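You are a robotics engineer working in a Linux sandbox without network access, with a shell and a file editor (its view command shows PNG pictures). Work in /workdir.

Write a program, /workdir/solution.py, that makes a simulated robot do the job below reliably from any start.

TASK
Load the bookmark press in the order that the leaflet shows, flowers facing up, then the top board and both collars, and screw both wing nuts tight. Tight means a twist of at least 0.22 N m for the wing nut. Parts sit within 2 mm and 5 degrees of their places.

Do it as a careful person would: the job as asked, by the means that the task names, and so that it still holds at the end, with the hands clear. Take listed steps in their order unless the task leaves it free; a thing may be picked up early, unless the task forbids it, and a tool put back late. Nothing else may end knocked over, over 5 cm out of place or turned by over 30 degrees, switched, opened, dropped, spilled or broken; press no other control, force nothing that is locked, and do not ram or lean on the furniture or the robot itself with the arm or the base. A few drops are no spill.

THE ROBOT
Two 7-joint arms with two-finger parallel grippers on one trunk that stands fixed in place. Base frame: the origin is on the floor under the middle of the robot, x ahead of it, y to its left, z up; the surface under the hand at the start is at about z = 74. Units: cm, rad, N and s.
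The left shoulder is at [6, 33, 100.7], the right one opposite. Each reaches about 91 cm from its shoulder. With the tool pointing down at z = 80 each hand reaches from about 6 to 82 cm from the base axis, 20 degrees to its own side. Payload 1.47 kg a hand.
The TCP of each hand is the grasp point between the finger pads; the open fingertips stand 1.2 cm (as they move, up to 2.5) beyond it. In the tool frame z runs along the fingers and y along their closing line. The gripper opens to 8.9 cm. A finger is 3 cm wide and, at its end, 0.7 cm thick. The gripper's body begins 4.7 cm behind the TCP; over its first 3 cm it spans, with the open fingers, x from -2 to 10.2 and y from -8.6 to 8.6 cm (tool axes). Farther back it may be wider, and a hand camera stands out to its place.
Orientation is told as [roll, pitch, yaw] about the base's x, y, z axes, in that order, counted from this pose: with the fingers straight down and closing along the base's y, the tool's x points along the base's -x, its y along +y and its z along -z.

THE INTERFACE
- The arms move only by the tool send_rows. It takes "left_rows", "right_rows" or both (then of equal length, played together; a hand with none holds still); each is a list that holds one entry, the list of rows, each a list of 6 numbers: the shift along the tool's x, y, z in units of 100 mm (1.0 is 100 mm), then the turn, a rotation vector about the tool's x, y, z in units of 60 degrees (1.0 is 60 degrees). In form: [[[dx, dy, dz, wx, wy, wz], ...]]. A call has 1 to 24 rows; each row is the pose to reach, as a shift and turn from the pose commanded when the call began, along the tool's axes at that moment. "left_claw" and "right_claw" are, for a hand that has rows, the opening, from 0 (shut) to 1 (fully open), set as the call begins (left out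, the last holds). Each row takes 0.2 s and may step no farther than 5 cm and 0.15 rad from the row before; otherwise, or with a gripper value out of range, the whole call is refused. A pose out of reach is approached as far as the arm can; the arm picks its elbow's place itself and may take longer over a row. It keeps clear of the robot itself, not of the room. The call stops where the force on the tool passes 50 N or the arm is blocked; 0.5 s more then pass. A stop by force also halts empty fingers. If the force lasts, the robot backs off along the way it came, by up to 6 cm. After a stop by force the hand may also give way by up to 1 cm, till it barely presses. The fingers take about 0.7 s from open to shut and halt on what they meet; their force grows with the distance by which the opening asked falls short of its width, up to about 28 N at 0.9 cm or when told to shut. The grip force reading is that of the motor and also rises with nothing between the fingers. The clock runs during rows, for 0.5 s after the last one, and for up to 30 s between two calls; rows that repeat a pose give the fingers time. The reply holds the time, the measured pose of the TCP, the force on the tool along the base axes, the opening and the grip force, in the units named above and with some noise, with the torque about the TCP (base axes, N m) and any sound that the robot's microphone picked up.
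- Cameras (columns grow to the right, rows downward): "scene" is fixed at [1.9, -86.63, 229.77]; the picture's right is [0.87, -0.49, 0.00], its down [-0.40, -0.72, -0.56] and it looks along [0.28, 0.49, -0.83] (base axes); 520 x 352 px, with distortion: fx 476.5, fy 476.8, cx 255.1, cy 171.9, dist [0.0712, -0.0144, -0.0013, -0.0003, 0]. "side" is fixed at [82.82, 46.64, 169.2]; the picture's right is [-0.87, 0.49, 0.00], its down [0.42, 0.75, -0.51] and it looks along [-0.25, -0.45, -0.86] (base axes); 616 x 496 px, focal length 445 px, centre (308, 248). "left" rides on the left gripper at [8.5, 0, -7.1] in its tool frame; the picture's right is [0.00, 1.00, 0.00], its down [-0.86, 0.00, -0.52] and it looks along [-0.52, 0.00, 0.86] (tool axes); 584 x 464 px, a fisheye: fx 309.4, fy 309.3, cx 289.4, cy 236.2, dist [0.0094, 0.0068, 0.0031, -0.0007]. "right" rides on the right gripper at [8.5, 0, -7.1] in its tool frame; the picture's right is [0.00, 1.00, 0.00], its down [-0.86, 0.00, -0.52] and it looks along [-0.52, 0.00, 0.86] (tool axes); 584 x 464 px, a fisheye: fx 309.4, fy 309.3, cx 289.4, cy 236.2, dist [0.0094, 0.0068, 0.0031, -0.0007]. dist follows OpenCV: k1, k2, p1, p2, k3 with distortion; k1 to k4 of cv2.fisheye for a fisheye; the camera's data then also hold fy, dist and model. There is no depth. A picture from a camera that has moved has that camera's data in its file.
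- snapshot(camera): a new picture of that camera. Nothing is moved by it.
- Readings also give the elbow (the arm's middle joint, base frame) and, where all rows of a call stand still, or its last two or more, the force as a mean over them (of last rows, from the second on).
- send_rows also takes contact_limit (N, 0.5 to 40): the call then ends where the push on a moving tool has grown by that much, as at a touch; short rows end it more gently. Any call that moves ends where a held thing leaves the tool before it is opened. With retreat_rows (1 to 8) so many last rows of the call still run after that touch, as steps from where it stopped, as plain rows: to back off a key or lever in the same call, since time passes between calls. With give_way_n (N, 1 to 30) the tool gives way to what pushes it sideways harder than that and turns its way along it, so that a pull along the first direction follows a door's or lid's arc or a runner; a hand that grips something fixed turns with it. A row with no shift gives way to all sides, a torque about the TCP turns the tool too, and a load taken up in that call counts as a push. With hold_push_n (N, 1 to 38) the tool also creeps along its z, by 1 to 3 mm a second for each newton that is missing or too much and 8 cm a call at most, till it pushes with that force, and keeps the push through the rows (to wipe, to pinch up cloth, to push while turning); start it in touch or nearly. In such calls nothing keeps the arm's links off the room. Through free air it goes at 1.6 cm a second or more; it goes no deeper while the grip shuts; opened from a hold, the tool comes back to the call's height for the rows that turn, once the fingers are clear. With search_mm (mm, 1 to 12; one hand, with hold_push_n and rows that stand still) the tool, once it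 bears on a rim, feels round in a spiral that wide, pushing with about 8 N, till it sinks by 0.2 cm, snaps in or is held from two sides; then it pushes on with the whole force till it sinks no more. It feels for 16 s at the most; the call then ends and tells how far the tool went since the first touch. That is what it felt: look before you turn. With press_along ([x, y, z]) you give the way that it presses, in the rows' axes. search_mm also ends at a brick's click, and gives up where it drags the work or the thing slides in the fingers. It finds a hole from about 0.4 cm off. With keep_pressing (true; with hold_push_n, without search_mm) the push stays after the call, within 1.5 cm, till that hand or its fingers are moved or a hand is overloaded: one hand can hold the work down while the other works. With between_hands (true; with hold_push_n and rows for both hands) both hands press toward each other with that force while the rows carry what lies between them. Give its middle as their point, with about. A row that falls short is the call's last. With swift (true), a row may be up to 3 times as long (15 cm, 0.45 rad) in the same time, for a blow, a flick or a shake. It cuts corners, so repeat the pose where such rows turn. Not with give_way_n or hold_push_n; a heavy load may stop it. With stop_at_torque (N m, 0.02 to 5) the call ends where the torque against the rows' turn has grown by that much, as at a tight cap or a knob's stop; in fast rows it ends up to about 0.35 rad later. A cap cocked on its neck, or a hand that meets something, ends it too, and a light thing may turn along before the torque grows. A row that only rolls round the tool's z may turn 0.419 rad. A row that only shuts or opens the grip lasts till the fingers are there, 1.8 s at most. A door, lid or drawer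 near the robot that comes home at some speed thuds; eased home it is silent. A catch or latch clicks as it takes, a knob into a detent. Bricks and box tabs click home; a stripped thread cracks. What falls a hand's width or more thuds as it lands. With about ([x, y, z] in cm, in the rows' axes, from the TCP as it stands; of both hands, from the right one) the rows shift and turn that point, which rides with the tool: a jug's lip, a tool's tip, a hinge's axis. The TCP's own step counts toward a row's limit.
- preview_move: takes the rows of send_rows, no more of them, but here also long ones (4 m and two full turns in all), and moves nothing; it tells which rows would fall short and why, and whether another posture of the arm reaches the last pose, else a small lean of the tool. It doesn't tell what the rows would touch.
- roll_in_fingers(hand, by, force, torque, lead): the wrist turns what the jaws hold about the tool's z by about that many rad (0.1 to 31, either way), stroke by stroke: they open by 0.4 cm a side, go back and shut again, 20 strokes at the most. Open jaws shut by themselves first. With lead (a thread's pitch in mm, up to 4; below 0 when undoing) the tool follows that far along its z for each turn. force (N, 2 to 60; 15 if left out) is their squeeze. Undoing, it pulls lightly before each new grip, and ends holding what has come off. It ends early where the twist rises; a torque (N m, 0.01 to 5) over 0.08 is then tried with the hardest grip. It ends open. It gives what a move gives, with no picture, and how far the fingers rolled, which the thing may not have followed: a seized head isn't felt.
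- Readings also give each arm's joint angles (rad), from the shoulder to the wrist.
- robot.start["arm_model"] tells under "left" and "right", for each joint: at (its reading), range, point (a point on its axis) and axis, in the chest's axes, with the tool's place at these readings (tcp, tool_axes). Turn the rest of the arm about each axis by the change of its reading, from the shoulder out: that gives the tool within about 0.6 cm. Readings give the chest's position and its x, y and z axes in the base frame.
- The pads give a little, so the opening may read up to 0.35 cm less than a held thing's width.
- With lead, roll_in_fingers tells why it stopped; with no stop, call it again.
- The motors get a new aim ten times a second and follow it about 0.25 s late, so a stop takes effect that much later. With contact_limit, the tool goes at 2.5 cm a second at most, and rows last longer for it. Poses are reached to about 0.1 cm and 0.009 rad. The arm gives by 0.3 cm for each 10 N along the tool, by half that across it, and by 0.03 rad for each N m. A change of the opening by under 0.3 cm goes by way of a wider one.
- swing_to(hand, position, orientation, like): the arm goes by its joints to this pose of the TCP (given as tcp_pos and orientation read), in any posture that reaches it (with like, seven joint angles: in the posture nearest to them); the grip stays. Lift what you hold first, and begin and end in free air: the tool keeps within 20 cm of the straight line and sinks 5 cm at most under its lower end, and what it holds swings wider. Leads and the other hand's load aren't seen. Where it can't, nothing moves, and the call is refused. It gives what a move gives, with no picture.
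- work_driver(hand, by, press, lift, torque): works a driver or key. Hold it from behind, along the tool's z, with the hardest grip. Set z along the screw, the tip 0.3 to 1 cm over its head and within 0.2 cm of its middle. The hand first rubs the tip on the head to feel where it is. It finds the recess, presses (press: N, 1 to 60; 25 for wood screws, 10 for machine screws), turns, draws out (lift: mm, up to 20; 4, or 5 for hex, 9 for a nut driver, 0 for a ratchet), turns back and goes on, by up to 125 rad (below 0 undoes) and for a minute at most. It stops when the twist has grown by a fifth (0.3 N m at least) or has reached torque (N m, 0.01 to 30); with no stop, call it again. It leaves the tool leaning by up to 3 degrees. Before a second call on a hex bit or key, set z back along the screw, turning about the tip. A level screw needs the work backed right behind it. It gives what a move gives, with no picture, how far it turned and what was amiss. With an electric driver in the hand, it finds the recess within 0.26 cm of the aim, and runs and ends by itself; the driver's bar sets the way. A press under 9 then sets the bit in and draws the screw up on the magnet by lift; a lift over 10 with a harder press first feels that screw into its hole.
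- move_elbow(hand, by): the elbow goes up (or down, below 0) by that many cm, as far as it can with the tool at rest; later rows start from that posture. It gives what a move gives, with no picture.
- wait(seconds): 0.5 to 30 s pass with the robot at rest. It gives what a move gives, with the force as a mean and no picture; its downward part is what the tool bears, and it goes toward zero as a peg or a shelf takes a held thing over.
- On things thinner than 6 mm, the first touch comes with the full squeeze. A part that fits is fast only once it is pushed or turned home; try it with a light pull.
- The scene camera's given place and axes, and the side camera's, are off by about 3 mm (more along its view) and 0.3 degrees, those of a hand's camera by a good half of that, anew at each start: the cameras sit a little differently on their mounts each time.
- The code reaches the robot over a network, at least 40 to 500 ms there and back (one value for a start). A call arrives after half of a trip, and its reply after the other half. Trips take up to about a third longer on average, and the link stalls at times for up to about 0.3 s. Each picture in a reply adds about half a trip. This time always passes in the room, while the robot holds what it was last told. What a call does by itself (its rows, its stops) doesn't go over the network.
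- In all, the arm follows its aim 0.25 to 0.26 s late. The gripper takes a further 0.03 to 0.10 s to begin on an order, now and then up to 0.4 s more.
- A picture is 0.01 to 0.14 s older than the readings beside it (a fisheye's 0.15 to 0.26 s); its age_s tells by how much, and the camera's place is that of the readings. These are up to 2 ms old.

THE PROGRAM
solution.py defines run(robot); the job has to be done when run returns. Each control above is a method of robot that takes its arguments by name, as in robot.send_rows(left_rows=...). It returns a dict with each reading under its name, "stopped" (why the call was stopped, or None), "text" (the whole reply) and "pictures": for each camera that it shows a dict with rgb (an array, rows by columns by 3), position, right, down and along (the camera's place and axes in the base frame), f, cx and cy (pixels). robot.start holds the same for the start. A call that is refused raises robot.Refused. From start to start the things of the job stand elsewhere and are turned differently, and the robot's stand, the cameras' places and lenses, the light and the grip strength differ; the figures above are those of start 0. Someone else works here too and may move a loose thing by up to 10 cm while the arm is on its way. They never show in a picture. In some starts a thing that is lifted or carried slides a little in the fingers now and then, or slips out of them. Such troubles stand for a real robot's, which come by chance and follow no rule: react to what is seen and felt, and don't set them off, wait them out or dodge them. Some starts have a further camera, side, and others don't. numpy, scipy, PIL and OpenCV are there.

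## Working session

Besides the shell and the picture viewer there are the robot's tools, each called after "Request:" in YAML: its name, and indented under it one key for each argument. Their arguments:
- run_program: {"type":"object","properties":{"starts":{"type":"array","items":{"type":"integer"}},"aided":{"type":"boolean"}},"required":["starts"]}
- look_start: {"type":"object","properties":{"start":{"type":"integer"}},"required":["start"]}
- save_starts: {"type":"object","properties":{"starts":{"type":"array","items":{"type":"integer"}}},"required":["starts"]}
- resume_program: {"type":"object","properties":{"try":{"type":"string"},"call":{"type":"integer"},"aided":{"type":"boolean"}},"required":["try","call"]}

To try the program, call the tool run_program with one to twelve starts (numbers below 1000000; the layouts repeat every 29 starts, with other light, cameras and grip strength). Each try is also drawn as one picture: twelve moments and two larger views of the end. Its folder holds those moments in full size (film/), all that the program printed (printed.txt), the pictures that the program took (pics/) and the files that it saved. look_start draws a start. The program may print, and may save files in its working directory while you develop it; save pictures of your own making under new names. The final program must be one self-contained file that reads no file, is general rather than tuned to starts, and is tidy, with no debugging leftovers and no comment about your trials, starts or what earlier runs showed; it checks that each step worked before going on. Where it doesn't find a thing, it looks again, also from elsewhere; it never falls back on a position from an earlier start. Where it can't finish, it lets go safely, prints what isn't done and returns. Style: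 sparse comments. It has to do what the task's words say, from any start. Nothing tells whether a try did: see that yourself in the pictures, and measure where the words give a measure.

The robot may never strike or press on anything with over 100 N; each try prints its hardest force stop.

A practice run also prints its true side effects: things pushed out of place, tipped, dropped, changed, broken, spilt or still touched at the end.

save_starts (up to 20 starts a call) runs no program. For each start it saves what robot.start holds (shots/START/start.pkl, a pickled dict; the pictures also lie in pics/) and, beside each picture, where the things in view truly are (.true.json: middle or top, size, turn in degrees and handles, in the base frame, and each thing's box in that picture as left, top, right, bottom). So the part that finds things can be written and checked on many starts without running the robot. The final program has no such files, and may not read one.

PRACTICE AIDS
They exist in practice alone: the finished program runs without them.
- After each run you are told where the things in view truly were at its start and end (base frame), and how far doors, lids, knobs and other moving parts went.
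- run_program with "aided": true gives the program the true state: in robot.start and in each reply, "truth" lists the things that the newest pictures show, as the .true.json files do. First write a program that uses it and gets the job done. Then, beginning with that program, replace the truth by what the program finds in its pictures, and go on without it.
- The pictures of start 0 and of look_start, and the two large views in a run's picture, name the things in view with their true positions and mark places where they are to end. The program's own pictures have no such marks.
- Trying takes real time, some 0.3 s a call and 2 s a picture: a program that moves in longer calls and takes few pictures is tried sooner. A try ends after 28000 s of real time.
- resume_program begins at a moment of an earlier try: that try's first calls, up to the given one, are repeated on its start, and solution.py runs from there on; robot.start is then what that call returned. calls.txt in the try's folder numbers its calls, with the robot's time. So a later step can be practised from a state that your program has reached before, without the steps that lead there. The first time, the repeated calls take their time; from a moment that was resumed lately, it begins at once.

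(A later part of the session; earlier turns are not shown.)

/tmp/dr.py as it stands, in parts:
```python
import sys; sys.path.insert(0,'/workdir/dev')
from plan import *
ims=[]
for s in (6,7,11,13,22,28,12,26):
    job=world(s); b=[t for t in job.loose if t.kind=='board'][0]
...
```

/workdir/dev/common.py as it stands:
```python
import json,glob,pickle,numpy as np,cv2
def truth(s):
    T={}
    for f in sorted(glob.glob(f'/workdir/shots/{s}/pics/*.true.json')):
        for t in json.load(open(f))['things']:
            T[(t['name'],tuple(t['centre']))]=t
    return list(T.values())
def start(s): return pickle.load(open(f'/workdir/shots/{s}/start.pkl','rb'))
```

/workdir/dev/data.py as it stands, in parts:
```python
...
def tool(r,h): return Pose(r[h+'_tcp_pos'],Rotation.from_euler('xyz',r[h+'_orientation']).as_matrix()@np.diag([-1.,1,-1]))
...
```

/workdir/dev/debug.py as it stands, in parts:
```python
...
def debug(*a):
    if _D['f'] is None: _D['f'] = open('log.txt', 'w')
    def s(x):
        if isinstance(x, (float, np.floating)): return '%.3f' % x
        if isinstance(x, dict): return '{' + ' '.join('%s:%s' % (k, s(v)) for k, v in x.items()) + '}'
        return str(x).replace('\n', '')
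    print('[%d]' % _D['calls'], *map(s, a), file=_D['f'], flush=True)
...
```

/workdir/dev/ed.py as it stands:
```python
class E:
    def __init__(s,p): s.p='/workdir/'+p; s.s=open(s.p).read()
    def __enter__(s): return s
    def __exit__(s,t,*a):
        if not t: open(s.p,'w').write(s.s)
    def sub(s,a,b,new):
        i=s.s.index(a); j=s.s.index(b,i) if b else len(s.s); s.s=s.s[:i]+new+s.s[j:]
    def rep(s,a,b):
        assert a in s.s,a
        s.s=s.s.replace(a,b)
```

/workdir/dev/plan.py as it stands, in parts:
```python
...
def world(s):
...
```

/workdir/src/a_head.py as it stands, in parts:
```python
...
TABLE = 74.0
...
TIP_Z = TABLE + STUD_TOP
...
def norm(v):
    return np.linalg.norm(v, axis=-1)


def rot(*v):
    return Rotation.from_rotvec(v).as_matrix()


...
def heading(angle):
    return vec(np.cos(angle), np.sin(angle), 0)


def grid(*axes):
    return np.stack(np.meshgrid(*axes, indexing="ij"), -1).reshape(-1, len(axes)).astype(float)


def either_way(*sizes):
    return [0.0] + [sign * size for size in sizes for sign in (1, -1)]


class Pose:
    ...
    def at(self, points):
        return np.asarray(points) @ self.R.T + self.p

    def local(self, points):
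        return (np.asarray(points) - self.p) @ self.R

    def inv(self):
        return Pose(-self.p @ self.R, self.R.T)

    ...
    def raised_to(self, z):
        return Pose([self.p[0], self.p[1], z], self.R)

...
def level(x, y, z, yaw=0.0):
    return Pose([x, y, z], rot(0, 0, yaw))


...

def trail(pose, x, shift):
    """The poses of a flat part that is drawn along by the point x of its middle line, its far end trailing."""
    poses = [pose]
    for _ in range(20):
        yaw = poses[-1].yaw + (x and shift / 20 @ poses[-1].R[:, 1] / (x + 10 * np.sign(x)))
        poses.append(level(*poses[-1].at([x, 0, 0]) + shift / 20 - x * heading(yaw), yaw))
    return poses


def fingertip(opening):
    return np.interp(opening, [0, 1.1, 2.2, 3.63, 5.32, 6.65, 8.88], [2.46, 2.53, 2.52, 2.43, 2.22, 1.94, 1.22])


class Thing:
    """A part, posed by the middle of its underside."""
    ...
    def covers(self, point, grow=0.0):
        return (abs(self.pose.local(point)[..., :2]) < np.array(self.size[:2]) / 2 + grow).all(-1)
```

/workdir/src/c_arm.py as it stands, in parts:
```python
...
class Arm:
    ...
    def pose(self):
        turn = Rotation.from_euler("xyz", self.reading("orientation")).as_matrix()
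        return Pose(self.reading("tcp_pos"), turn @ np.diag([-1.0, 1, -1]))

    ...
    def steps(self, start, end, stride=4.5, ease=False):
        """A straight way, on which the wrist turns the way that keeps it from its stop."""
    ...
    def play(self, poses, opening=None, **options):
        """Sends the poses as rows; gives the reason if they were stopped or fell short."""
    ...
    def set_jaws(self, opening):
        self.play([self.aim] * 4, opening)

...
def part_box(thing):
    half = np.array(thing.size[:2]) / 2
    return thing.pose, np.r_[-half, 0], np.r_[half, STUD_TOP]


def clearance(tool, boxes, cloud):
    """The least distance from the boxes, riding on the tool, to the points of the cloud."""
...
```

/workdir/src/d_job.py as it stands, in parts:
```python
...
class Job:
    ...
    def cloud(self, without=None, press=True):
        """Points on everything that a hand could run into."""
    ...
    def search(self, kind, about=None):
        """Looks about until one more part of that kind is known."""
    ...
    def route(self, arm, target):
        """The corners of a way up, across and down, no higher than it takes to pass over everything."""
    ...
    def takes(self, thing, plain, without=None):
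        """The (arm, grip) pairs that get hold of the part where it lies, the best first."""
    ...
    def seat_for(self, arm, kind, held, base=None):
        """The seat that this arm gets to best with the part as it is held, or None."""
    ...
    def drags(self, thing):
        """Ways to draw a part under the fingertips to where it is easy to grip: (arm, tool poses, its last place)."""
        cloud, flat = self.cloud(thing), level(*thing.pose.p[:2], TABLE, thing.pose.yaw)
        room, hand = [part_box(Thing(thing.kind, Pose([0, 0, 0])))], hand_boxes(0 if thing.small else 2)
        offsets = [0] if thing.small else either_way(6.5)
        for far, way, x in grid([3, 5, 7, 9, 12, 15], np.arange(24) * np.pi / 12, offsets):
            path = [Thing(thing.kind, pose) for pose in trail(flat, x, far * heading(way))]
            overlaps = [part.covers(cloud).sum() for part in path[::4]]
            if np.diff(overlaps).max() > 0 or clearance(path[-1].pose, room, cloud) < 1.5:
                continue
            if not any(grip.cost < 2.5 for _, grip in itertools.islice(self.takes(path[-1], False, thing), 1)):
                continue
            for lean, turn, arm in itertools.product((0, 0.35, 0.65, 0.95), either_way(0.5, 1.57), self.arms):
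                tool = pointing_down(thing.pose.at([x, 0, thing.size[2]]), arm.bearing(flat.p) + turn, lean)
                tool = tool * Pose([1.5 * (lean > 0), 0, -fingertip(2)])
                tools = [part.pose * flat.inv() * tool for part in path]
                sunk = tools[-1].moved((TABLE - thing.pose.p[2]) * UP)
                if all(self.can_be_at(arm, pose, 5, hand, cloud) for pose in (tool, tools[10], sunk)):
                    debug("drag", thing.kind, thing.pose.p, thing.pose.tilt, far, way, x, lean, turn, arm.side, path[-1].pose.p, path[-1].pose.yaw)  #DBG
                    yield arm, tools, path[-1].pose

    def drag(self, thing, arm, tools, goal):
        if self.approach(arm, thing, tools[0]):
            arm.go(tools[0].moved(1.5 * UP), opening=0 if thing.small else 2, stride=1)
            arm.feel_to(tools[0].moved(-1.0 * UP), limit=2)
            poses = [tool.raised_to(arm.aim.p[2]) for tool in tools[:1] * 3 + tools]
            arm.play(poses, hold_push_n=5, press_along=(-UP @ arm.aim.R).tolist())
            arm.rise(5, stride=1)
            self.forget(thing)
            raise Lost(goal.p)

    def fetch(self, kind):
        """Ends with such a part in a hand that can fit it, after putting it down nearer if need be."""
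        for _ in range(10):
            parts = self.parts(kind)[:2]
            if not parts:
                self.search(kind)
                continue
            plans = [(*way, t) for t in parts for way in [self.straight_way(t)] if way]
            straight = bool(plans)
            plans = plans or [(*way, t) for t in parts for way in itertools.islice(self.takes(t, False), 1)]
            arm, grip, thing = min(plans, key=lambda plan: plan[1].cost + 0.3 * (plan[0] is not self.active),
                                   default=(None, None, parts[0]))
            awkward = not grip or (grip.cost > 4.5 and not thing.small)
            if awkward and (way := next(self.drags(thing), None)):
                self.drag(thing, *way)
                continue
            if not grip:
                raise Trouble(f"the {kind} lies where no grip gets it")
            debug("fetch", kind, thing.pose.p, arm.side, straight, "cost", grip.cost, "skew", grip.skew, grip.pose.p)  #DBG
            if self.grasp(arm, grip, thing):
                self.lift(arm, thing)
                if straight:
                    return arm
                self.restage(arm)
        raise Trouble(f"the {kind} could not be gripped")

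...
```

View /workdir/view/geo.png

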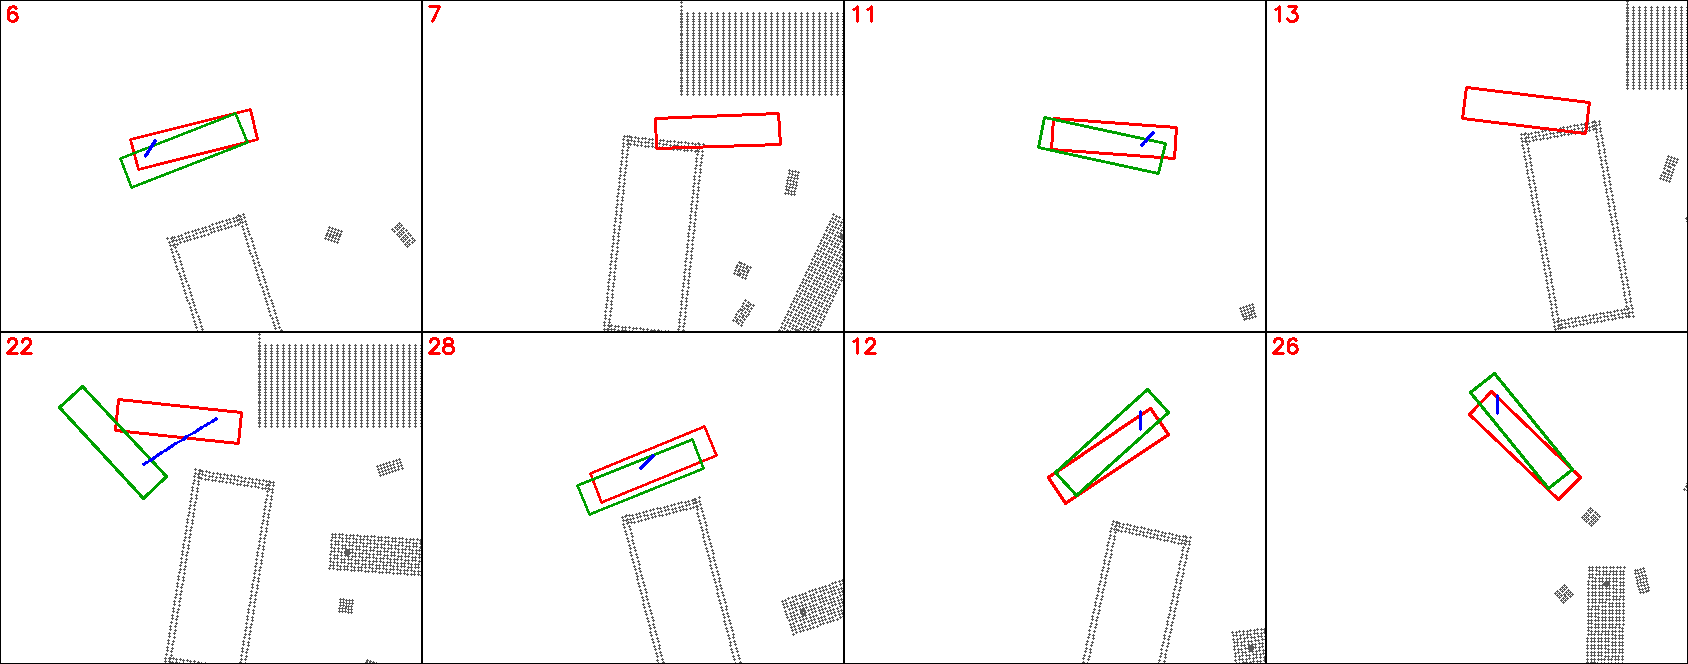

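```bash
cd /workdir; cat > /tmp/e2.py <<'EOF'
import sys; sys.path.insert(0,'/workdir/dev')
from ed import E
with E('src/a_head.py') as e:
    e.sub('def trail(','def fingertip(','''def trail(pose, x, *legs):
    """The poses of a flat part that is drawn along by the point x of its middle line, its far end trailing."""
    poses, (p, yaw) = [pose], (pose.at([x, 0, 0]), pose.yaw)
    for leg in legs:
        count = round(20 * norm(leg) / sum(map(norm, legs)))
        for _ in range(count):
            p, yaw = p + leg / count, yaw + (x and leg / count @ heading(yaw + np.pi / 2) / (x + 10 * np.sign(x)))
            poses.append(level(*p - x * heading(yaw), yaw))
    return poses


''')
with E('src/d_job.py') as e:
    e.sub('        offsets = [0] if thing.small else either_way(6.5)','            overlaps = [part','''        offsets, slides = ([0], [0]) if thing.small else (either_way(6.5), either_way(6, 11, 16))
        moves = grid([3, 5, 7, 9, 12, 15], np.arange(16) * np.pi / 8, offsets, slides)
        for far, way, x, slide in sorted(moves, key=lambda move: move[0] + abs(move[3])):
            path = [Thing(thing.kind, pose) for pose in trail(flat, x, slide * flat.R[:, 0], far * heading(way))]
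''')
    e.rep('''for part in path[::4]]''','''for part in path[::3]]''')
    e.rep('thing.pose.tilt, far, way, x, lean','thing.pose.tilt, slide, far, way, x, lean')
    e.rep('''            poses = [tool.raised_to(arm.aim.p[2]) for tool in tools[:1] * 3 + tools]''','''            poses = [tool.raised_to(arm.aim.p[2]) for tool in tools[:1] * 2 + tools]''')
EOF
python /tmp/e2.py; sed -i 's/for s in (6,7,11,13,22,28,12,26)/for s in (6,7,13,22)/' /tmp/dr.py; python /tmp/dr.py
```

```text
    drag board [81.9 42.8 74. ] 0.0 0.0 3.0 2.748893571891069 0.0 0.35 0.0 left [79.13 43.95 74.  ] -1.3264502315156905
6 (4.300000000000001, 0.4) 3.0s
7 (6.46, 0.0) 3.6s
    drag board [86.8 31.8 74.3] 1.4901161193847656e-08 -11.0 7.0 2.748893571891069 6.5 0.65 0.0 left [84.23 44.51 74.  ] -2.1125136656806625
13 (6.5200000000000005, -0.55) 4.9s
    drag board [90.2 45.4 74. ] 0.0 -6.0 12.0 2.356194490192345 6.5 0.65 0.0 left [86.16 58.08 74.  ] -2.33600421118796
22 (9.209999999999999, -0.4) 9.0s
```

View /workdir/view/geo.png

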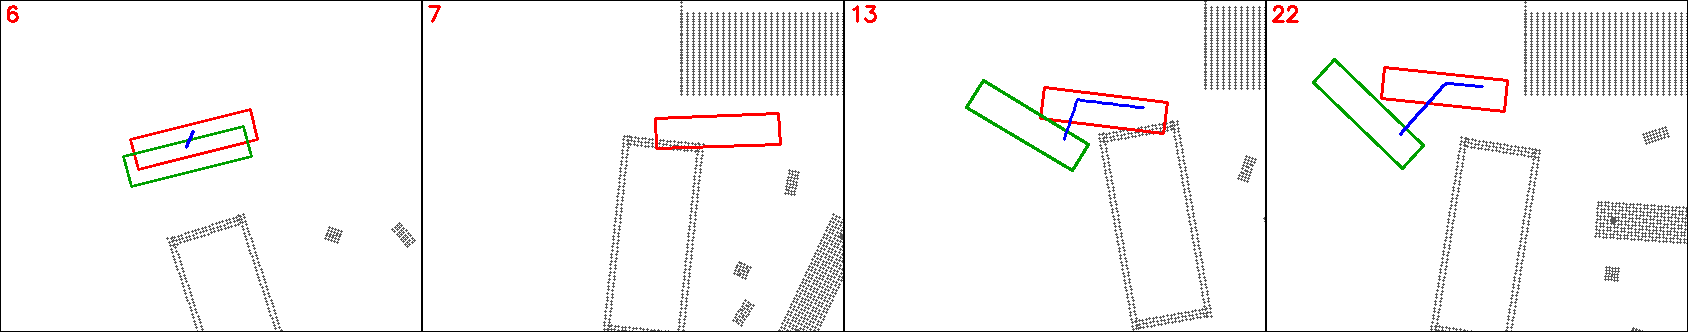

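```bash
cd /workdir; cat > /tmp/dr7.py <<'EOF'
import sys; sys.path.insert(0,'/workdir/dev')
from plan import *
job=world(7); b=[t for t in job.loose if t.kind=='board'][0]
job.loose=[t for t in job.loose if t.small or t is b]
b.pose=Pose([83.3,25.88,74.86],rot(0,.24,0)@rot(0,0,np.radians(92))); job.leaflet=level(89.5,11,74)
print([(t.kind,t.pose.p) for t in job.loose])
for a,g in itertools.islice(job.takes(b,False),6): T=b.pose*g.pose; print(g.cost,g.skew,g.pose.p,g.pose.R[:,2],T.R[:,2],T.R[:,1])
thing=b; cloud, flat = job.cloud(thing), level(*thing.pose.p[:2], TABLE, thing.pose.yaw); room=[part_box(Thing(thing.kind, Pose([0, 0, 0])))]
moves = grid([3, 5, 7, 9, 12, 15], np.arange(16) * np.pi / 8, either_way(6.5), either_way(6,11,16)); out=[]
for far, way, x, slide in moves:
    path = [Thing(thing.kind, pose) for pose in trail(flat, x, slide * flat.R[:, 0], far * heading(way))]
    ov = [part.covers(cloud).sum() for part in path[::3]]
    if np.diff(ov).max() > 0 or clearance(path[-1].pose, room, cloud) < 1.: continue
    g=next(job.takes(path[-1],False,thing),None)
    if g: out.append((round(g[1].cost,1),slide,far,round(way,1),x,round(clearance(path[-1].pose, room, cloud),1)))
print(*sorted(out)[:12],sep='\n')
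EOF
python /tmp/dr7.py | sed 's/np.float64//g'
```

```text
[('board', array([83.3 , 25.88, 74.86])), ('collar', array([60.1, 21.8, 74. ])), ('collar', array([81. ,  3.3, 74. ])), ('nut', array([53. , 21.6, 74. ])), ('nut', array([74.7, 13.5, 74. ]))]
6.46 0.0 [-1.87  0.87  2.  ] [-0.66 -0.39 -0.64] [ 0.25 -0.65 -0.72] [-0.95 -0.31 -0.05]
6.7 0.55 [0.81 0.49 2.72] [-0.69 -0.43 -0.58] [ 0.3  -0.68 -0.67] [-0.81 -0.55  0.2 ]
6.909999999999999 0.0 [-1.5   0.87  2.03] [-0.75 -0.39 -0.54] [ 0.28 -0.74 -0.62] [-0.94 -0.35 -0.  ]
6.9 0.0 [-4.07  0.87  2.  ] [-0.66 -0.39 -0.64] [ 0.25 -0.65 -0.72] [-0.95 -0.31 -0.05]
6.970000000000001 0.55 [0.38 0.44 2.68] [-0.57 -0.44 -0.69] [ 0.28 -0.55 -0.78] [-0.79 -0.6   0.14]
7.0 0.4 [0.31 0.61 2.44] [-0.57 -0.46 -0.68] [ 0.3  -0.55 -0.78] [-0.84 -0.54  0.06]
(2.0, (-6.0), (5.0), (3.9), (6.5), (1.1))
(3.8, (-11.0), (3.0), (2.7), (0.0), (1.1))
(4.2, (-11.0), (3.0), (2.4), (0.0), (1.0))
(4.8, (-6.0), (3.0), (4.7), (0.0), (1.2))
(4.8, (-6.0), (3.0), (4.7), (6.5), (1.2))
(4.8, (0.0), (9.0), (4.7), (0.0), (1.2))
(4.8, (0.0), (9.0), (4.7), (6.5), (1.2))
(5.2, (-6.0), (3.0), (4.7), (-6.5), (1.2))
(5.2, (-6.0), (3.0), (5.1), (-6.5), (1.2))
(5.2, (-6.0), (5.0), (3.9), (-6.5), (1.1))
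(5.2, (0.0), (9.0), (4.7), (-6.5), (1.2))
(5.7, (-6.0), (3.0), (5.1), (0.0), (1.2))
```

```bash
cd /workdir; python - <<'EOF'
import sys; sys.path.insert(0,'/workdir/dev')
from ed import E
with E('src/d_job.py') as e:
    e.rep('clearance(path[-1].pose, room, cloud) < 1.5','clearance(path[-1].pose, room, cloud) < 1.0')
    e.rep('grip.cost > 4.5 and','grip.cost > 3.5 and')
EOF
cat > dev/x_drop.py <<'EOF'
_RNG = {}
def _start_no():
    import re
    m = re.search(r'start(\d+)', os.getcwd())
    return int(m.group(1)) if m else 1
_fetch = Job.fetch
def fetch(self, kind):
    arm = _fetch(self, kind); key = (len(self.layers), str(self.on_stud)); n = _start_no()
    rng = _RNG.setdefault('rng', np.random.default_rng(n))
    if n % 2 == 0 and key not in _RNG:
        _RNG[key] = 1
        if rng.random() < (0.5 if arm.held.small else 0.35):
            seat = self.seat_for(arm, kind, arm.held.pose)
            goal = seat.raised_to(TIP_Z + 0.9) * arm.held.pose.inv(); way = [arm.aim]
            for c in self.route(arm, goal): way += arm.steps(way[-1], c, 2)
            way = way[1:max(2, int(rng.uniform(.25, 1) * len(way)))]
            arm.play(way); debug('INJECT', kind, (arm.pose * arm.held.pose).p, 'base', self.base.pose.local((arm.pose * arm.held.pose).p))
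            arm.set_jaws(8.8); arm.set_jaws(0)
    return arm
Job.fetch = fetch
EOF
python /tmp/dr.py; python dev/build.py dev/x_drop.py; python -c "import solution"
```

```text
    drag board [81.9 42.8 74. ] 0.0 0.0 3.0 2.748893571891069 0.0 0.35 0.0 left [79.13 43.95 74.  ] -1.3264502315156905
6 (4.300000000000001, 0.4) 3.0s
    drag board [83.3  25.88 74.86] 0.24000000000000069 -6.0 5.0 3.9269908169872414 6.5 0.35 0.0 left [81.51 16.59 74.  ] 1.8457506726322377
7 (6.46, 0.0) 1.0s
    drag board [86.8 31.8 74.3] 1.4901161193847656e-08 -11.0 7.0 2.748893571891069 6.5 0.65 0.0 left [84.23 44.51 74.  ] -2.1125136656806625
13 (6.5200000000000005, -0.55) 5.5s
    drag board [90.2 45.4 74. ] 0.0 -6.0 9.0 2.748893571891069 6.5 0.65 0.0 left [85.73 53.55 74.  ] -2.213921580029324
22 (9.209999999999999, -0.4) 6.3s
1736 lines
```

Request:
run_program:
  starts: [123,129,109,93,79,125,92,88,128,106,84,90]

```text
start 123: the program ran to its end; ended at 761 s after 311 calls; force stops 0; side effects: none; picture: runs/016_start123/film.png
truly, at the start (base frame, cm): press base middle [57.7, 8.8, 77.6], turned 155.0 degrees; felt pad middle [69.5, 36.2, 75.4], turned -96.0 degrees; pink blotter middle [58.6, -18.6, 75.3], turned -113.0 degrees; corrugated card middle [53.2, 37.9, 75.4], turned -96.0 degrees; white blotter middle [61.3, 37.0, 75.3], turned -96.0 degrees; corrugated card middle [66.2, -21.8, 75.4], turned -113.0 degrees; blue blotter middle [51.0, -15.5, 75.3], turned -113.0 degrees; felt pad middle [73.8, -24.9, 75.4], turned -113.0 degrees; top board middle [83.4, 25.9, 75.3], turned 92.0 degrees; brass collar middle [60.1, 21.8, 74.5], turned 66.0 degrees; brass collar middle [81.0, 3.3, 74.5], turned -56.0 degrees; wing nut middle [53.0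, 21.6, 75.0], turned 148.0 degrees; wing nut middle [74.7, 13.5, 75.0], turned -11.0 degrees; layer rest middle [65.4, 36.6, 74.6], turned -96.0 degrees; layer rest middle [62.4, -20.2, 74.6], turned -113.0 degrees
truly, at the end (base frame, cm): press base middle [57.7, 8.8, 77.6], turned 155.0 degrees; felt pad middle [57.6, 8.8, 78.0], turned 155.0 degrees; pink blotter middle [57.8, 8.7, 76.2], turned 156.0 degrees; corrugated card middle [57.7, 8.8, 77.3], turned 155.0 degrees; white blotter middle [57.7, 8.8, 76.9], turned 155.0 degrees; corrugated card middle [57.7, 8.8, 76.6], turned 155.0 degrees; blue blotter middle [57.7, 8.8, 77.6], turned -24.0 degrees; felt pad middle [57.7, 8.9, 75.8], turned 155.0 degrees; top board middle [80.2, 17.9, 75.3], turned 101.0 degrees; brass collar middle [60.1, 21.8, 74.5], turned 66.0 degrees; brass collar middle [81.0, 3.3, 74.5], turned -56.0 degrees; wing nut middle [53.0, 21.6, 75.0], turned 148.0 degrees; wing nut middle [74.7, 13.5, 75.0], turned -11.0 degrees
Not done: board, collar, collar, nut, nut (the board would not go on)

start 129: the program ran to its end; ended at 1225 s after 590 calls; force stops 0; side effects: none; picture: runs/016_start129/film.png
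truly, at the start (base frame, cm): press base middle [59.6, -2.4, 77.6], turned 25.0 degrees; felt pad middle [71.6, 24.0, 75.4], turned -80.0 degrees; pink blotter middle [57.9, -35.8, 75.3], turned -79.0 degrees; corrugated card middle [55.5, 21.2, 75.4], turned -80.0 degrees; white blotter middle [63.6, 22.6, 75.3], turned -80.0 degrees; corrugated card middle [66.0, -34.2, 75.4], turned -79.0 degrees; blue blotter middle [49.9, -37.3, 75.3], turned -79.0 degrees; felt pad middle [74.0, -32.7, 75.4], turned -79.0 degrees; top board middle [86.8, 31.8, 74.9], turned -97.0 degrees; brass collar middle [57.1, -15.8, 74.5], turned 166.0 degrees; brass collar middle [85.3, -7.5, 74.5], turned -33.0 degrees; wing nut middle [77.0, 8.0, 75.0], turned 160.0 degrees; wing nut middle [74.9, -12.8, 75.0], turned 157.0 degrees; layer rest middle [67.6, 23.3, 74.6], turned -80.0 degrees; layer rest middle [62.0, -35.0, 74.6], turned -79.0 degrees
truly, at the end (base frame, cm): press base middle [60.8, 0.3, 77.6], turned 3.0 degrees; felt pad middle [60.8, 0.2, 78.0], turned 3.0 degrees; pink blotter middle [60.9, 0.3, 76.2], turned 2.0 degrees; corrugated card middle [60.9, 0.3, 77.3], turned 2.0 degrees; white blotter middle [60.9, 0.3, 76.9], turned 2.0 degrees; corrugated card middle [60.9, 0.3, 76.6], turned 2.0 degrees; blue blotter middle [60.8, 0.2, 77.6], turned 3.0 degrees; felt pad middle [60.9, 0.2, 75.8], turned 2.0 degrees; top board middle [60.9, 0.2, 78.9], turned -178.0 degrees; brass collar middle [52.1, -0.2, 80.0], turned 146.0 degrees; brass collar middle [69.6, 0.6, 80.0], turned -42.0 degrees; wing nut middle [69.6, 0.7, 81.5], turned 137.0 degrees; wing nut middle [52.0, -0.1, 81.5], turned 3.0 degrees

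start 109: the program ran to its end; ended at 1149 s after 590 calls; force stops 0; side effects: none; picture: runs/016_start109/film.png
truly, at the start (base frame, cm): press base middle [67.8, 8.5, 77.6], turned -94.0 degrees; felt pad middle [68.9, 37.9, 75.4], turned -99.0 degrees; pink blotter middle [66.0, -16.7, 75.3], turned -97.0 degrees; corrugated card middle [52.7, 40.5, 75.4], turned -99.0 degrees; white blotter middle [60.8, 39.2, 75.3], turned -99.0 degrees; corrugated card middle [74.2, -17.7, 75.4], turned -97.0 degrees; blue blotter middle [57.9, -15.8, 75.3], turned -97.0 degrees; felt pad middle [82.3, -18.6, 75.4], turned -97.0 degrees; top board middle [90.2, 45.4, 74.6], turned -96.0 degrees; brass collar middle [59.5, 17.5, 74.5], turned 89.0 degrees; brass collar middle [49.2, 13.3, 74.5], turned -20.0 degrees; wing nut middle [82.6, 10.2, 75.0], turned 108.0 degrees; wing nut middle [46.6, -1.3, 75.0], turned -148.0 degrees; layer rest middle [64.9, 38.6, 74.6], turned -99.0 degrees; layer rest middle [70.1, -17.2, 74.6], turned -97.0 degrees
truly, at the end (base frame, cm): press base middle [66.6, 6.9, 77.6], turned -86.0 degrees; felt pad middle [66.7, 6.8, 75.8], turned 94.0 degrees; pink blotter middle [66.8, 6.9, 76.2], turned -86.0 degrees; corrugated card middle [66.7, 6.9, 76.6], turned 94.0 degrees; white blotter middle [66.7, 6.8, 76.9], turned 94.0 degrees; corrugated card middle [66.7, 6.9, 77.3], turned -86.0 degrees; blue blotter middle [66.7, 7.0, 77.6], turned -86.0 degrees; felt pad middle [66.7, 6.9, 78.0], turned -86.0 degrees; top board middle [66.7, 6.9, 78.9], turned 94.0 degrees; brass collar middle [66.0, 15.7, 80.0], turned 123.0 degrees; brass collar middle [67.1, -1.9, 80.0], turned -10.0 degrees; wing nut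 middle [67.2, -1.9, 81.5], turned 14.0 degrees; wing nut middle [66.0, 15.7, 81.5], turned -164.0 degrees

start 93: the program ran to its end; ended at 1173 s after 587 calls; force stops 0; side effects: none; picture: runs/016_start93/film.png
truly, at the start (base frame, cm): press base middle [37.9, 9.0, 77.6], turned 33.0 degrees; felt pad middle [55.6, 37.1, 75.4], turned -72.0 degrees; pink blotter middle [54.5, -24.8, 75.3], turned -76.0 degrees; corrugated card middle [40.0, 31.9, 75.4], turned -72.0 degrees; white blotter middle [47.8, 34.5, 75.3], turned -72.0 degrees; corrugated card middle [62.5, -22.8, 75.4], turned -76.0 degrees; blue blotter middle [46.6, -26.8, 75.3], turned -76.0 degrees; felt pad middle [70.4, -20.9, 75.4], turned -76.0 degrees; top board middle [81.9, 42.8, 74.6], turned -76.0 degrees; brass collar middle [66.0, 19.6, 74.5], turned -19.0 degrees; brass collar middle [69.9, 2.9, 74.5], turned 56.0 degrees; wing nut middle [66.0, 7.9, 75.0], turned 40.0 degrees; wing nut middle [71.6, -3.5, 75.0], turned 148.0 degrees; layer rest middle [51.7, 35.8, 74.6], turned -72.0 degrees; layer rest middle [58.5, -23.8, 74.6], turned -76.0 degrees
truly, at the end (base frame, cm): press base middle [38.6, 8.0, 77.6], turned 30.0 degrees; felt pad middle [38.8, 7.9, 78.0], turned 30.0 degrees; pink blotter middle [38.8, 8.0, 76.2], turned 30.0 degrees; corrugated card middle [38.6, 7.9, 76.6], turned 30.0 degrees; white blotter middle [38.6, 8.0, 76.9], turned 30.0 degrees; corrugated card middle [38.8, 7.9, 77.3], turned 30.0 degrees; blue blotter middle [38.7, 7.9, 77.6], turned 30.0 degrees; felt pad middle [38.7, 8.0, 75.8], turned 30.0 degrees; top board middle [38.7, 7.8, 78.9], turned 30.0 degrees; brass collar middle [31.1, 3.5, 80.0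], turned -67.0 degrees; brass collar middle [46.3, 12.3, 80.0], turned 55.0 degrees; wing nut middle [31.0, 3.6, 81.5], turned -36.0 degrees; wing nut middle [46.3, 12.3, 81.5], turned 172.0 degrees; layer rest middle [51.7, 35.8, 74.6], turned -72.0 degrees

start 79: the program ran to its end; ended at 1017 s after 527 calls; force stops 0; side effects: none; picture: runs/016_start79/film.png
truly, at the start (base frame, cm): press base middle [52.5, 10.2, 77.6], turned -4.0 degrees; felt pad middle [65.0, 32.4, 75.4], turned -96.0 degrees; pink blotter middle [48.1, -27.2, 75.3], turned -93.0 degrees; corrugated card middle [48.7, 34.1, 75.4], turned -96.0 degrees; white blotter middle [56.9, 33.2, 75.3], turned -96.0 degrees; corrugated card middle [56.3, -27.6, 75.4], turned -93.0 degrees; blue blotter middle [39.9, -26.8, 75.3], turned -93.0 degrees; felt pad middle [64.5, -28.0, 75.4], turned -93.0 degrees; top board middle [80.3, 38.1, 75.5], turned 173.0 degrees; brass collar middle [69.6, -3.2, 74.5], turned 141.0 degrees; brass collar middle [46.2, -9.0, 74.5], turned -100.0 degrees; wing nut middle [36.1, 9.7, 75.0], turned 151.0 degrees; wing nut middle [43.5, 2.0, 75.0], turned 22.0 degrees; layer rest middle [60.9, 32.8, 74.6], turned -96.0 degrees; layer rest middle [52.2, -27.4, 74.6], turned -93.0 degrees
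truly, at the end (base frame, cm): press base middle [54.2, 10.0, 77.6], turned -1.0 degrees; felt pad middle [54.2, 10.1, 78.0], turned 179.0 degrees; pink blotter middle [54.2, 9.9, 76.2], turned 178.0 degrees; corrugated card middle [54.2, 10.0, 77.3], turned 179.0 degrees; white blotter middle [54.1, 10.0, 76.9], turned 179.0 degrees; corrugated card middle [54.2, 10.0, 76.6], turned 178.0 degrees; blue blotter middle [54.2, 10.0, 77.6], turned 179.0 degrees; felt pad middle [54.2, 10.1, 75.8], turned 178.0 degrees; top board middle [54.2, 10.0, 78.9], turned 179.0 degrees; brass collar middle [63.0, 9.8, 80.0], turned 152.0 degrees; brass collar middle [45.4, 10.2, 80.0], turned -85.0 degrees; wing nut middle [63.0, 9.8, 81.5], turned 49.0 degrees; wing nut middle [45.4, 10.1, 81.5], turned 48.0 degrees; layer rest middle [52.2, -27.4, 74.6], turned -93.0 degrees

start 125: the program ran to its end; ended at 1078 s after 545 calls; force stops 0; side effects: none; picture: runs/016_start125/film.png
truly, at the start (base frame, cm): press base middle [62.6, 9.0, 77.6], turned 116.0 degrees; felt pad middle [56.8, 36.3, 75.4], turned -92.0 degrees; pink blotter middle [56.8, -25.8, 75.3], turned -81.0 degrees; corrugated card middle [40.4, 36.9, 75.4], turned -92.0 degrees; white blotter middle [48.6, 36.6, 75.3], turned -92.0 degrees; corrugated card middle [64.9, -24.5, 75.4], turned -81.0 degrees; blue blotter middle [48.7, -27.1, 75.3], turned -81.0 degrees; felt pad middle [73.0, -23.2, 75.4], turned -81.0 degrees; top board middle [76.1, 44.4, 74.6], turned 72.0 degrees; brass collar middle [47.6, 17.1, 74.5], turned -13.0 degrees; brass collar middle [45.9, -7.9, 74.5], turned 139.0 degrees; wing nut middle [73.8, -1.5, 75.0], turned -108.0 degrees;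 wing nut middle [83.6, -21.8, 75.0], turned -96.0 degrees; layer rest middle [60.9, -25.1, 74.6], turned -81.0 degrees; layer rest middle [52.7, 36.4, 74.6], turned -92.0 degrees
truly, at the end (base frame, cm): press base middle [64.0, 8.8, 77.6], turned 117.0 degrees; felt pad middle [64.0, 8.8, 78.0], turned 117.0 degrees; pink blotter middle [64.0, 8.7, 76.2], turned 117.0 degrees; corrugated card middle [64.2, 8.8, 77.3], turned 117.0 degrees; white blotter middle [64.2, 8.8, 76.9], turned 117.0 degrees; corrugated card middle [64.0, 8.9, 76.6], turned 116.0 degrees; blue blotter middle [64.1, 8.8, 77.6], turned 117.0 degrees; felt pad middle [63.9, 8.7, 75.8], turned 117.0 degrees; top board middle [64.1, 8.7, 78.9], turned -63.0 degrees; brass collar middle [60.1, 16.6, 80.0], turned 7.0 degrees; brass collar middle [68.0, 0.9, 80.0], turned 128.0 degrees; wing nut middle [68.0, 0.9, 81.5], turned 27.0 degrees; wing nut middle [60.1, 16.6, 81.5], turned -10.0 degrees; layer rest middle [52.7, 36.4, 74.6], turned -92.0 degrees
Not done:  (a wing nut would not tighten)

start 92: the program ran to its end; ended at 1801 s after 882 calls; force stops 0; side effects: none; picture: runs/016_start92/film.png
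truly, at the start (base frame, cm): press base middle [45.4, -8.1, 77.6], turned -67.0 degrees; felt pad middle [65.4, 17.4, 75.4], turned -94.0 degrees; pink blotter middle [58.5, -39.2, 75.3], turned -96.0 degrees; corrugated card middle [49.1, 18.6, 75.4], turned -94.0 degrees; white blotter middle [57.2, 18.0, 75.3], turned -94.0 degrees; corrugated card middle [66.6, -40.1, 75.4], turned -96.0 degrees; blue blotter middle [50.3, -38.3, 75.3], turned -96.0 degrees; felt pad middle [74.8, -41.0, 75.4], turned -96.0 degrees; top board middle [88.1, 21.3, 74.6], turned 29.0 degrees; brass collar middle [67.6, -17.2, 74.5], turned 20.0 degrees; brass collar middle [60.2, -11.6, 74.5], turned -163.0 degrees; wing nut middle [73.2, -8.6, 75.0], turned 6.0 degrees; wing nut middle [78.6, -25.3, 75.0], turned -154.0 degrees; layer rest middle [61.3, 17.7, 74.6], turned -94.0 degrees; layer rest middle [62.5, -39.7, 74.6], turned -96.0 degrees
truly, at the end (base frame, cm): press base middle [44.3, -7.6, 77.6], turned -76.0 degrees; felt pad middle [44.2, -7.5, 78.0], turned -76.0 degrees; pink blotter middle [44.3, -7.5, 76.2], turned -76.0 degrees; corrugated card middle [44.3, -7.5, 76.6], turned -76.0 degrees; white blotter middle [44.2, -7.6, 76.9], turned -76.0 degrees; corrugated card middle [44.3, -7.5, 77.3], turned 104.0 degrees; blue blotter middle [44.3, -7.6, 77.6], turned 104.0 degrees; felt pad middle [44.3, -7.5, 75.8], turned 104.0 degrees; top board middle [44.2, -7.6, 78.9], turned 104.0 degrees; brass collar middle [42.2, 0.9, 80.0], turned 19.0 degrees; brass collar middle [46.5, -16.1, 80.0], turned 171.0 degrees; wing nut middle [46.5, -16.1, 81.5], turned -145.0 degrees; wing nut middle [42.1, 0.9, 81.5], turned 83.0 degrees
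Not done:  (a wing nut would not tighten)

start 88: the program ran to its end; ended at 897 s after 426 calls; force stops 0; side effects: none; picture: runs/016_start88/film.png
truly, at the start (base frame, cm): press base middle [62.5, 11.7, 77.6], turned 9.0 degrees; felt pad middle [58.8, 36.0, 75.4], turned -82.0 degrees; pink blotter middle [51.0, -22.0, 75.3], turned -91.0 degrees; corrugated card middle [42.6, 33.7, 75.4], turned -82.0 degrees; white blotter middle [50.7, 34.9, 75.3], turned -82.0 degrees; corrugated card middle [59.2, -22.1, 75.4], turned -91.0 degrees; blue blotter middle [42.8, -21.9, 75.3], turned -91.0 degrees; felt pad middle [67.4, -22.2, 75.4], turned -91.0 degrees; top board middle [70.3, 43.9, 75.8], turned 61.0 degrees; brass collar middle [39.8, -5.0, 74.5], turned -176.0 degrees; brass collar middle [43.6, 7.7, 74.5], turned -95.0 degrees; wing nut middle [39.3, 4.2, 75.0], turned 97.0 degrees; wing nut middle [63.2, -0.8, 75.0], turned -119.0 degrees; layer rest middle [55.1, -22.0, 74.6], turned -91.0 degrees; layer rest middle [54.8, 35.4, 74.6], turned -82.0 degrees
truly, at the end (base frame, cm): press base middle [62.5, 11.7, 77.6], turned 9.0 degrees; felt pad middle [62.5, 11.7, 75.8], turned 9.0 degrees; pink blotter middle [62.6, 11.8, 76.2], turned 9.0 degrees; corrugated card middle [62.4, 11.7, 76.6], turned 10.0 degrees; white blotter middle [62.4, 11.8, 76.9], turned 10.0 degrees; corrugated card middle [62.5, 11.8, 77.2], turned 9.0 degrees; blue blotter middle [62.4, 11.8, 77.6], turned -170.0 degrees; felt pad middle [62.6, 11.7, 78.0], turned 10.0 degrees; top board middle [62.6, 11.8, 78.8], turned 9.0 degrees; brass collar middle [53.9, 10.3, 79.9], turned -157.0 degrees; brass collar middle [67.6, 12.0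, 79.9], turned -99.0 degrees; wing nut middle [39.3, 4.2, 75.0], turned 97.0 degrees; wing nut middle [63.2, -0.9, 75.0], turned -121.0 degrees; layer rest middle [54.8, 35.4, 74.6], turned -82.0 degrees
Not done: collar, nut, nut (the collar would not go on)

start 128: the program ran to its end; ended at 966 s after 464 calls; force stops 0; side effects: none; picture: runs/016_start128/film.png
truly, at the start (base frame, cm): press base middle [53.4, -1.4, 77.6], turned 96.0 degrees; felt pad middle [60.1, 26.4, 75.4], turned -102.0 degrees; pink blotter middle [50.9, -32.4, 75.3], turned -110.0 degrees; corrugated card middle [44.1, 30.0, 75.4], turned -102.0 degrees; white blotter middle [52.1, 28.2, 75.3], turned -102.0 degrees; corrugated card middle [58.6, -35.2, 75.4], turned -110.0 degrees; blue blotter middle [43.2, -29.6, 75.3], turned -110.0 degrees; felt pad middle [66.3, -38.0, 75.4], turned -110.0 degrees; top board middle [84.5, 31.1, 74.6], turned 124.0 degrees; brass collar middle [84.5, -31.0, 74.5], turned 29.0 degrees; brass collar middle [71.0, -19.0, 74.5], turned 69.0 degrees; wing nut middle [62.9, -3.4, 75.0], turned -20.0 degrees; wing nut middle [43.9, 1.7, 75.0], turned 135.0 degrees; layer rest middle [54.8, -33.8, 74.6], turned -110.0 degrees; layer rest middle [56.1, 27.3, 74.6], turned -102.0 degrees; leaflet middle [90.1, -4.7, 87.3], turned -90.0 degrees
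truly, at the end (base frame, cm): press base middle [53.3, -1.4, 77.6], turned 96.0 degrees; felt pad middle [53.2, -1.4, 78.0], turned 96.0 degrees; pink blotter middle [53.3, -1.3, 76.2], turned -84.0 degrees; corrugated card middle [53.4, -1.4, 77.2], turned 95.0 degrees; white blotter middle [53.3, -1.5, 76.9], turned 96.0 degrees; corrugated card middle [53.3, -1.3, 76.6], turned -84.0 degrees; blue blotter middle [53.4, -1.5, 77.6], turned -85.0 degrees; felt pad middle [53.4, -1.3, 75.8], turned -84.0 degrees; top board middle [53.2, -1.4, 78.8], turned -85.0 degrees; brass collar middle [84.5, -31.0, 74.5], turned 29.0 degrees; brass collar middle [55.8, -10.9, 79.9], turned 86.0 degrees; wing nut middle [62.9, -3.4, 75.0], turned -20.0 degrees; wing nut middle [43.9, 1.7, 75.0], turned 135.0 degrees; layer rest middle [54.8, -33.8, 74.6], turned -110.0 degrees; layer rest middle [56.1, 27.3, 74.6], turned -102.0 degrees
Not done: collar, collar, nut, nut (the collar would not go on)

start 106: the program ran to its end; ended at 1075 s after 511 calls; force stops 0; side effects: none; picture: runs/016_start106/film.png
truly, at the start (base frame, cm): press base middle [44.7, -8.2, 77.6], turned -13.0 degrees; felt pad middle [65.8, 30.7, 75.4], turned -88.0 degrees; pink blotter middle [60.7, -27.0, 75.3], turned -76.0 degrees; corrugated card middle [49.4, 30.2, 75.4], turned -88.0 degrees; white blotter middle [57.6, 30.5, 75.3], turned -88.0 degrees; corrugated card middle [68.7, -25.1, 75.4], turned -76.0 degrees; blue blotter middle [52.8, -29.0, 75.3], turned -76.0 degrees; felt pad middle [76.7, -23.2, 75.4], turned -76.0 degrees; top board middle [75.4, 40.0, 75.6], turned -96.0 degrees; brass collar middle [45.7, 3.3, 74.5], turned -179.0 degrees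; brass collar middle [60.0, 9.2, 74.5], turned 134.0 degrees; wing nut middle [78.9, -6.1, 75.0], turned 29.0 degrees; wing nut middle [89.5, -25.5, 75.0], turned 115.0 degrees; layer rest middle [64.7, -26.1, 74.6], turned -76.0 degrees
truly, at the end (base frame, cm): press base middle [44.7, -8.1, 77.6], turned -13.0 degrees; felt pad middle [44.7, -8.0, 78.0], turned 167.0 degrees; pink blotter middle [44.6, -8.2, 76.2], turned 167.0 degrees; corrugated card middle [44.7, -8.2, 76.6], turned -13.0 degrees; white blotter middle [44.7, -8.1, 76.9], turned -14.0 degrees; corrugated card middle [44.7, -8.1, 77.3], turned -14.0 degrees; blue blotter middle [44.8, -8.1, 77.6], turned -13.0 degrees; felt pad middle [44.7, -8.1, 75.8], turned -13.0 degrees; top board middle [46.0, -2.0, 74.6], turned -15.0 degrees; brass collar middle [45.7, 3.3, 74.5], turned -179.0 degrees; brass collar middle [60.0, 9.2, 74.5], turned 134.0 degrees; wing nut middle [78.9, -6.1, 75.0], turned 29.0 degrees; wing nut middle [89.5, -25.5, 75.0], turned 115.0 degrees
Not done: board, collar, collar, nut, nut (no board is to be seen)

start 84: the program ran to its end; ended at 676 s after 342 calls; force stops 0; side effects: none; picture: runs/016_start84/film.png
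truly, at the start (base frame, cm): press base middle [54.4, 18.6, 77.6], turned 179.0 degrees; felt pad middle [69.2, 38.6, 75.4], turned -98.0 degrees; pink blotter middle [51.5, -4.2, 75.3], turned -105.0 degrees; corrugated card middle [52.9, 40.9, 75.4], turned -98.0 degrees; white blotter middle [61.0, 39.8, 75.3], turned -98.0 degrees; corrugated card middle [59.4, -6.4, 75.4], turned -105.0 degrees; blue blotter middle [43.6, -2.0, 75.3], turned -105.0 degrees; felt pad middle [67.3, -8.6, 75.4], turned -105.0 degrees; top board middle [86.2, 32.0, 74.6], turned 46.0 degrees; brass collar middle [74.3, 21.0, 74.5], turned 47.0 degrees; brass collar middle [61.5, 25.5, 74.5], turned -139.0 degrees; wing nut middle [80.2, 3.8, 75.0], turned 150.0 degrees; wing nut middle [63.7, 12.5, 75.0], turned -167.0 degrees; layer rest middle [55.4, -5.3, 74.6], turned -105.0 degrees
truly, at the end (base frame, cm): press base middle [54.4, 18.0, 77.6], turned -180.0 degrees; felt pad middle [54.5, 17.8, 78.0], turned 0.0 degrees; pink blotter middle [54.5, 18.0, 76.2], turned 180.0 degrees; corrugated card middle [54.6, 17.8, 77.2], turned -180.0 degrees; white blotter middle [54.4, 17.9, 76.9], turned 180.0 degrees; corrugated card middle [54.4, 18.0, 76.6], turned 180.0 degrees; blue blotter middle [54.6, 17.8, 77.6], turned 0.0 degrees; felt pad middle [54.4, 18.0, 75.8], turned 180.0 degrees; top board middle [54.5, 17.8, 78.8], turned 0.0 degrees; brass collar middle [45.6, 17.9, 79.9], turned 52.0 degrees; brass collar middle [55.1, 22.8, 74.5], turned -153.0 degrees; wing nut middle [80.2, 3.8, 75.0], turned 150.0 degrees; wing nut middle [63.7, 12.5, 75.0], turned -167.0 degrees
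Not done: collar, nut, nut (the collar could not be gripped)

start 90: the program ran to its end; ended at 1181 s after 590 calls; force stops 0; side effects: none; picture: runs/016_start90/film.png
truly, at the start (base frame, cm): press base middle [37.5, 16.4, 77.6], turned 162.0 degrees; felt pad middle [55.2, 38.7, 75.4], turned -111.0 degrees; pink blotter middle [48.1, -10.5, 75.3], turned -80.0 degrees; corrugated card middle [39.8, 44.6, 75.4], turned -111.0 degrees; white blotter middle [47.5, 41.7, 75.3], turned -111.0 degrees; corrugated card middle [56.2, -9.2, 75.4], turned -80.0 degrees; blue blotter middle [40.1, -11.9, 75.3], turned -80.0 degrees; felt pad middle [64.3, -7.8, 75.4], turned -80.0 degrees; top board middle [62.8, 35.8, 75.8], turned -111.0 degrees; brass collar middle [65.1, 13.4, 74.5], turned 87.0 degrees; brass collar middle [62.1, 9.3, 74.5], turned -58.0 degrees; wing nut middle [70.1, 10.8, 75.0], turned 47.0 degrees; wing nut middle [72.4, -5.4, 75.0], turned 82.0 degrees; layer rest middle [51.3, 40.2, 74.6], turned -111.0 degrees; layer rest middle [52.2, -9.8, 74.6], turned -80.0 degrees
truly, at the end (base frame, cm): press base middle [39.2, 18.1, 77.6], turned 139.0 degrees; felt pad middle [39.0, 18.1, 78.0], turned 139.0 degrees; pink blotter middle [39.0, 18.2, 76.2], turned 139.0 degrees; corrugated card middle [39.0, 18.1, 77.3], turned 139.0 degrees; white blotter middle [39.0, 18.1, 76.9], turned 139.0 degrees; corrugated card middle [39.0, 18.2, 76.6], turned 139.0 degrees; blue blotter middle [39.1, 18.1, 77.6], turned -41.0 degrees; felt pad middle [39.0, 18.2, 75.8], turned 139.0 degrees; top board middle [39.0, 18.1, 78.9], turned 139.0 degrees; brass collar middle [32.5, 23.9, 80.0], turned 47.0 degrees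; brass collar middle [45.8, 12.5, 80.0], turned -68.0 degrees; wing nut middle [32.5, 23.8, 81.5], turned -55.0 degrees; wing nut middle [45.8, 12.4, 81.5], turned 122.0 degrees; layer rest middle [51.3, 40.2, 74.6], turned -111.0 degrees
Not done:  (a wing nut would not tighten)
```

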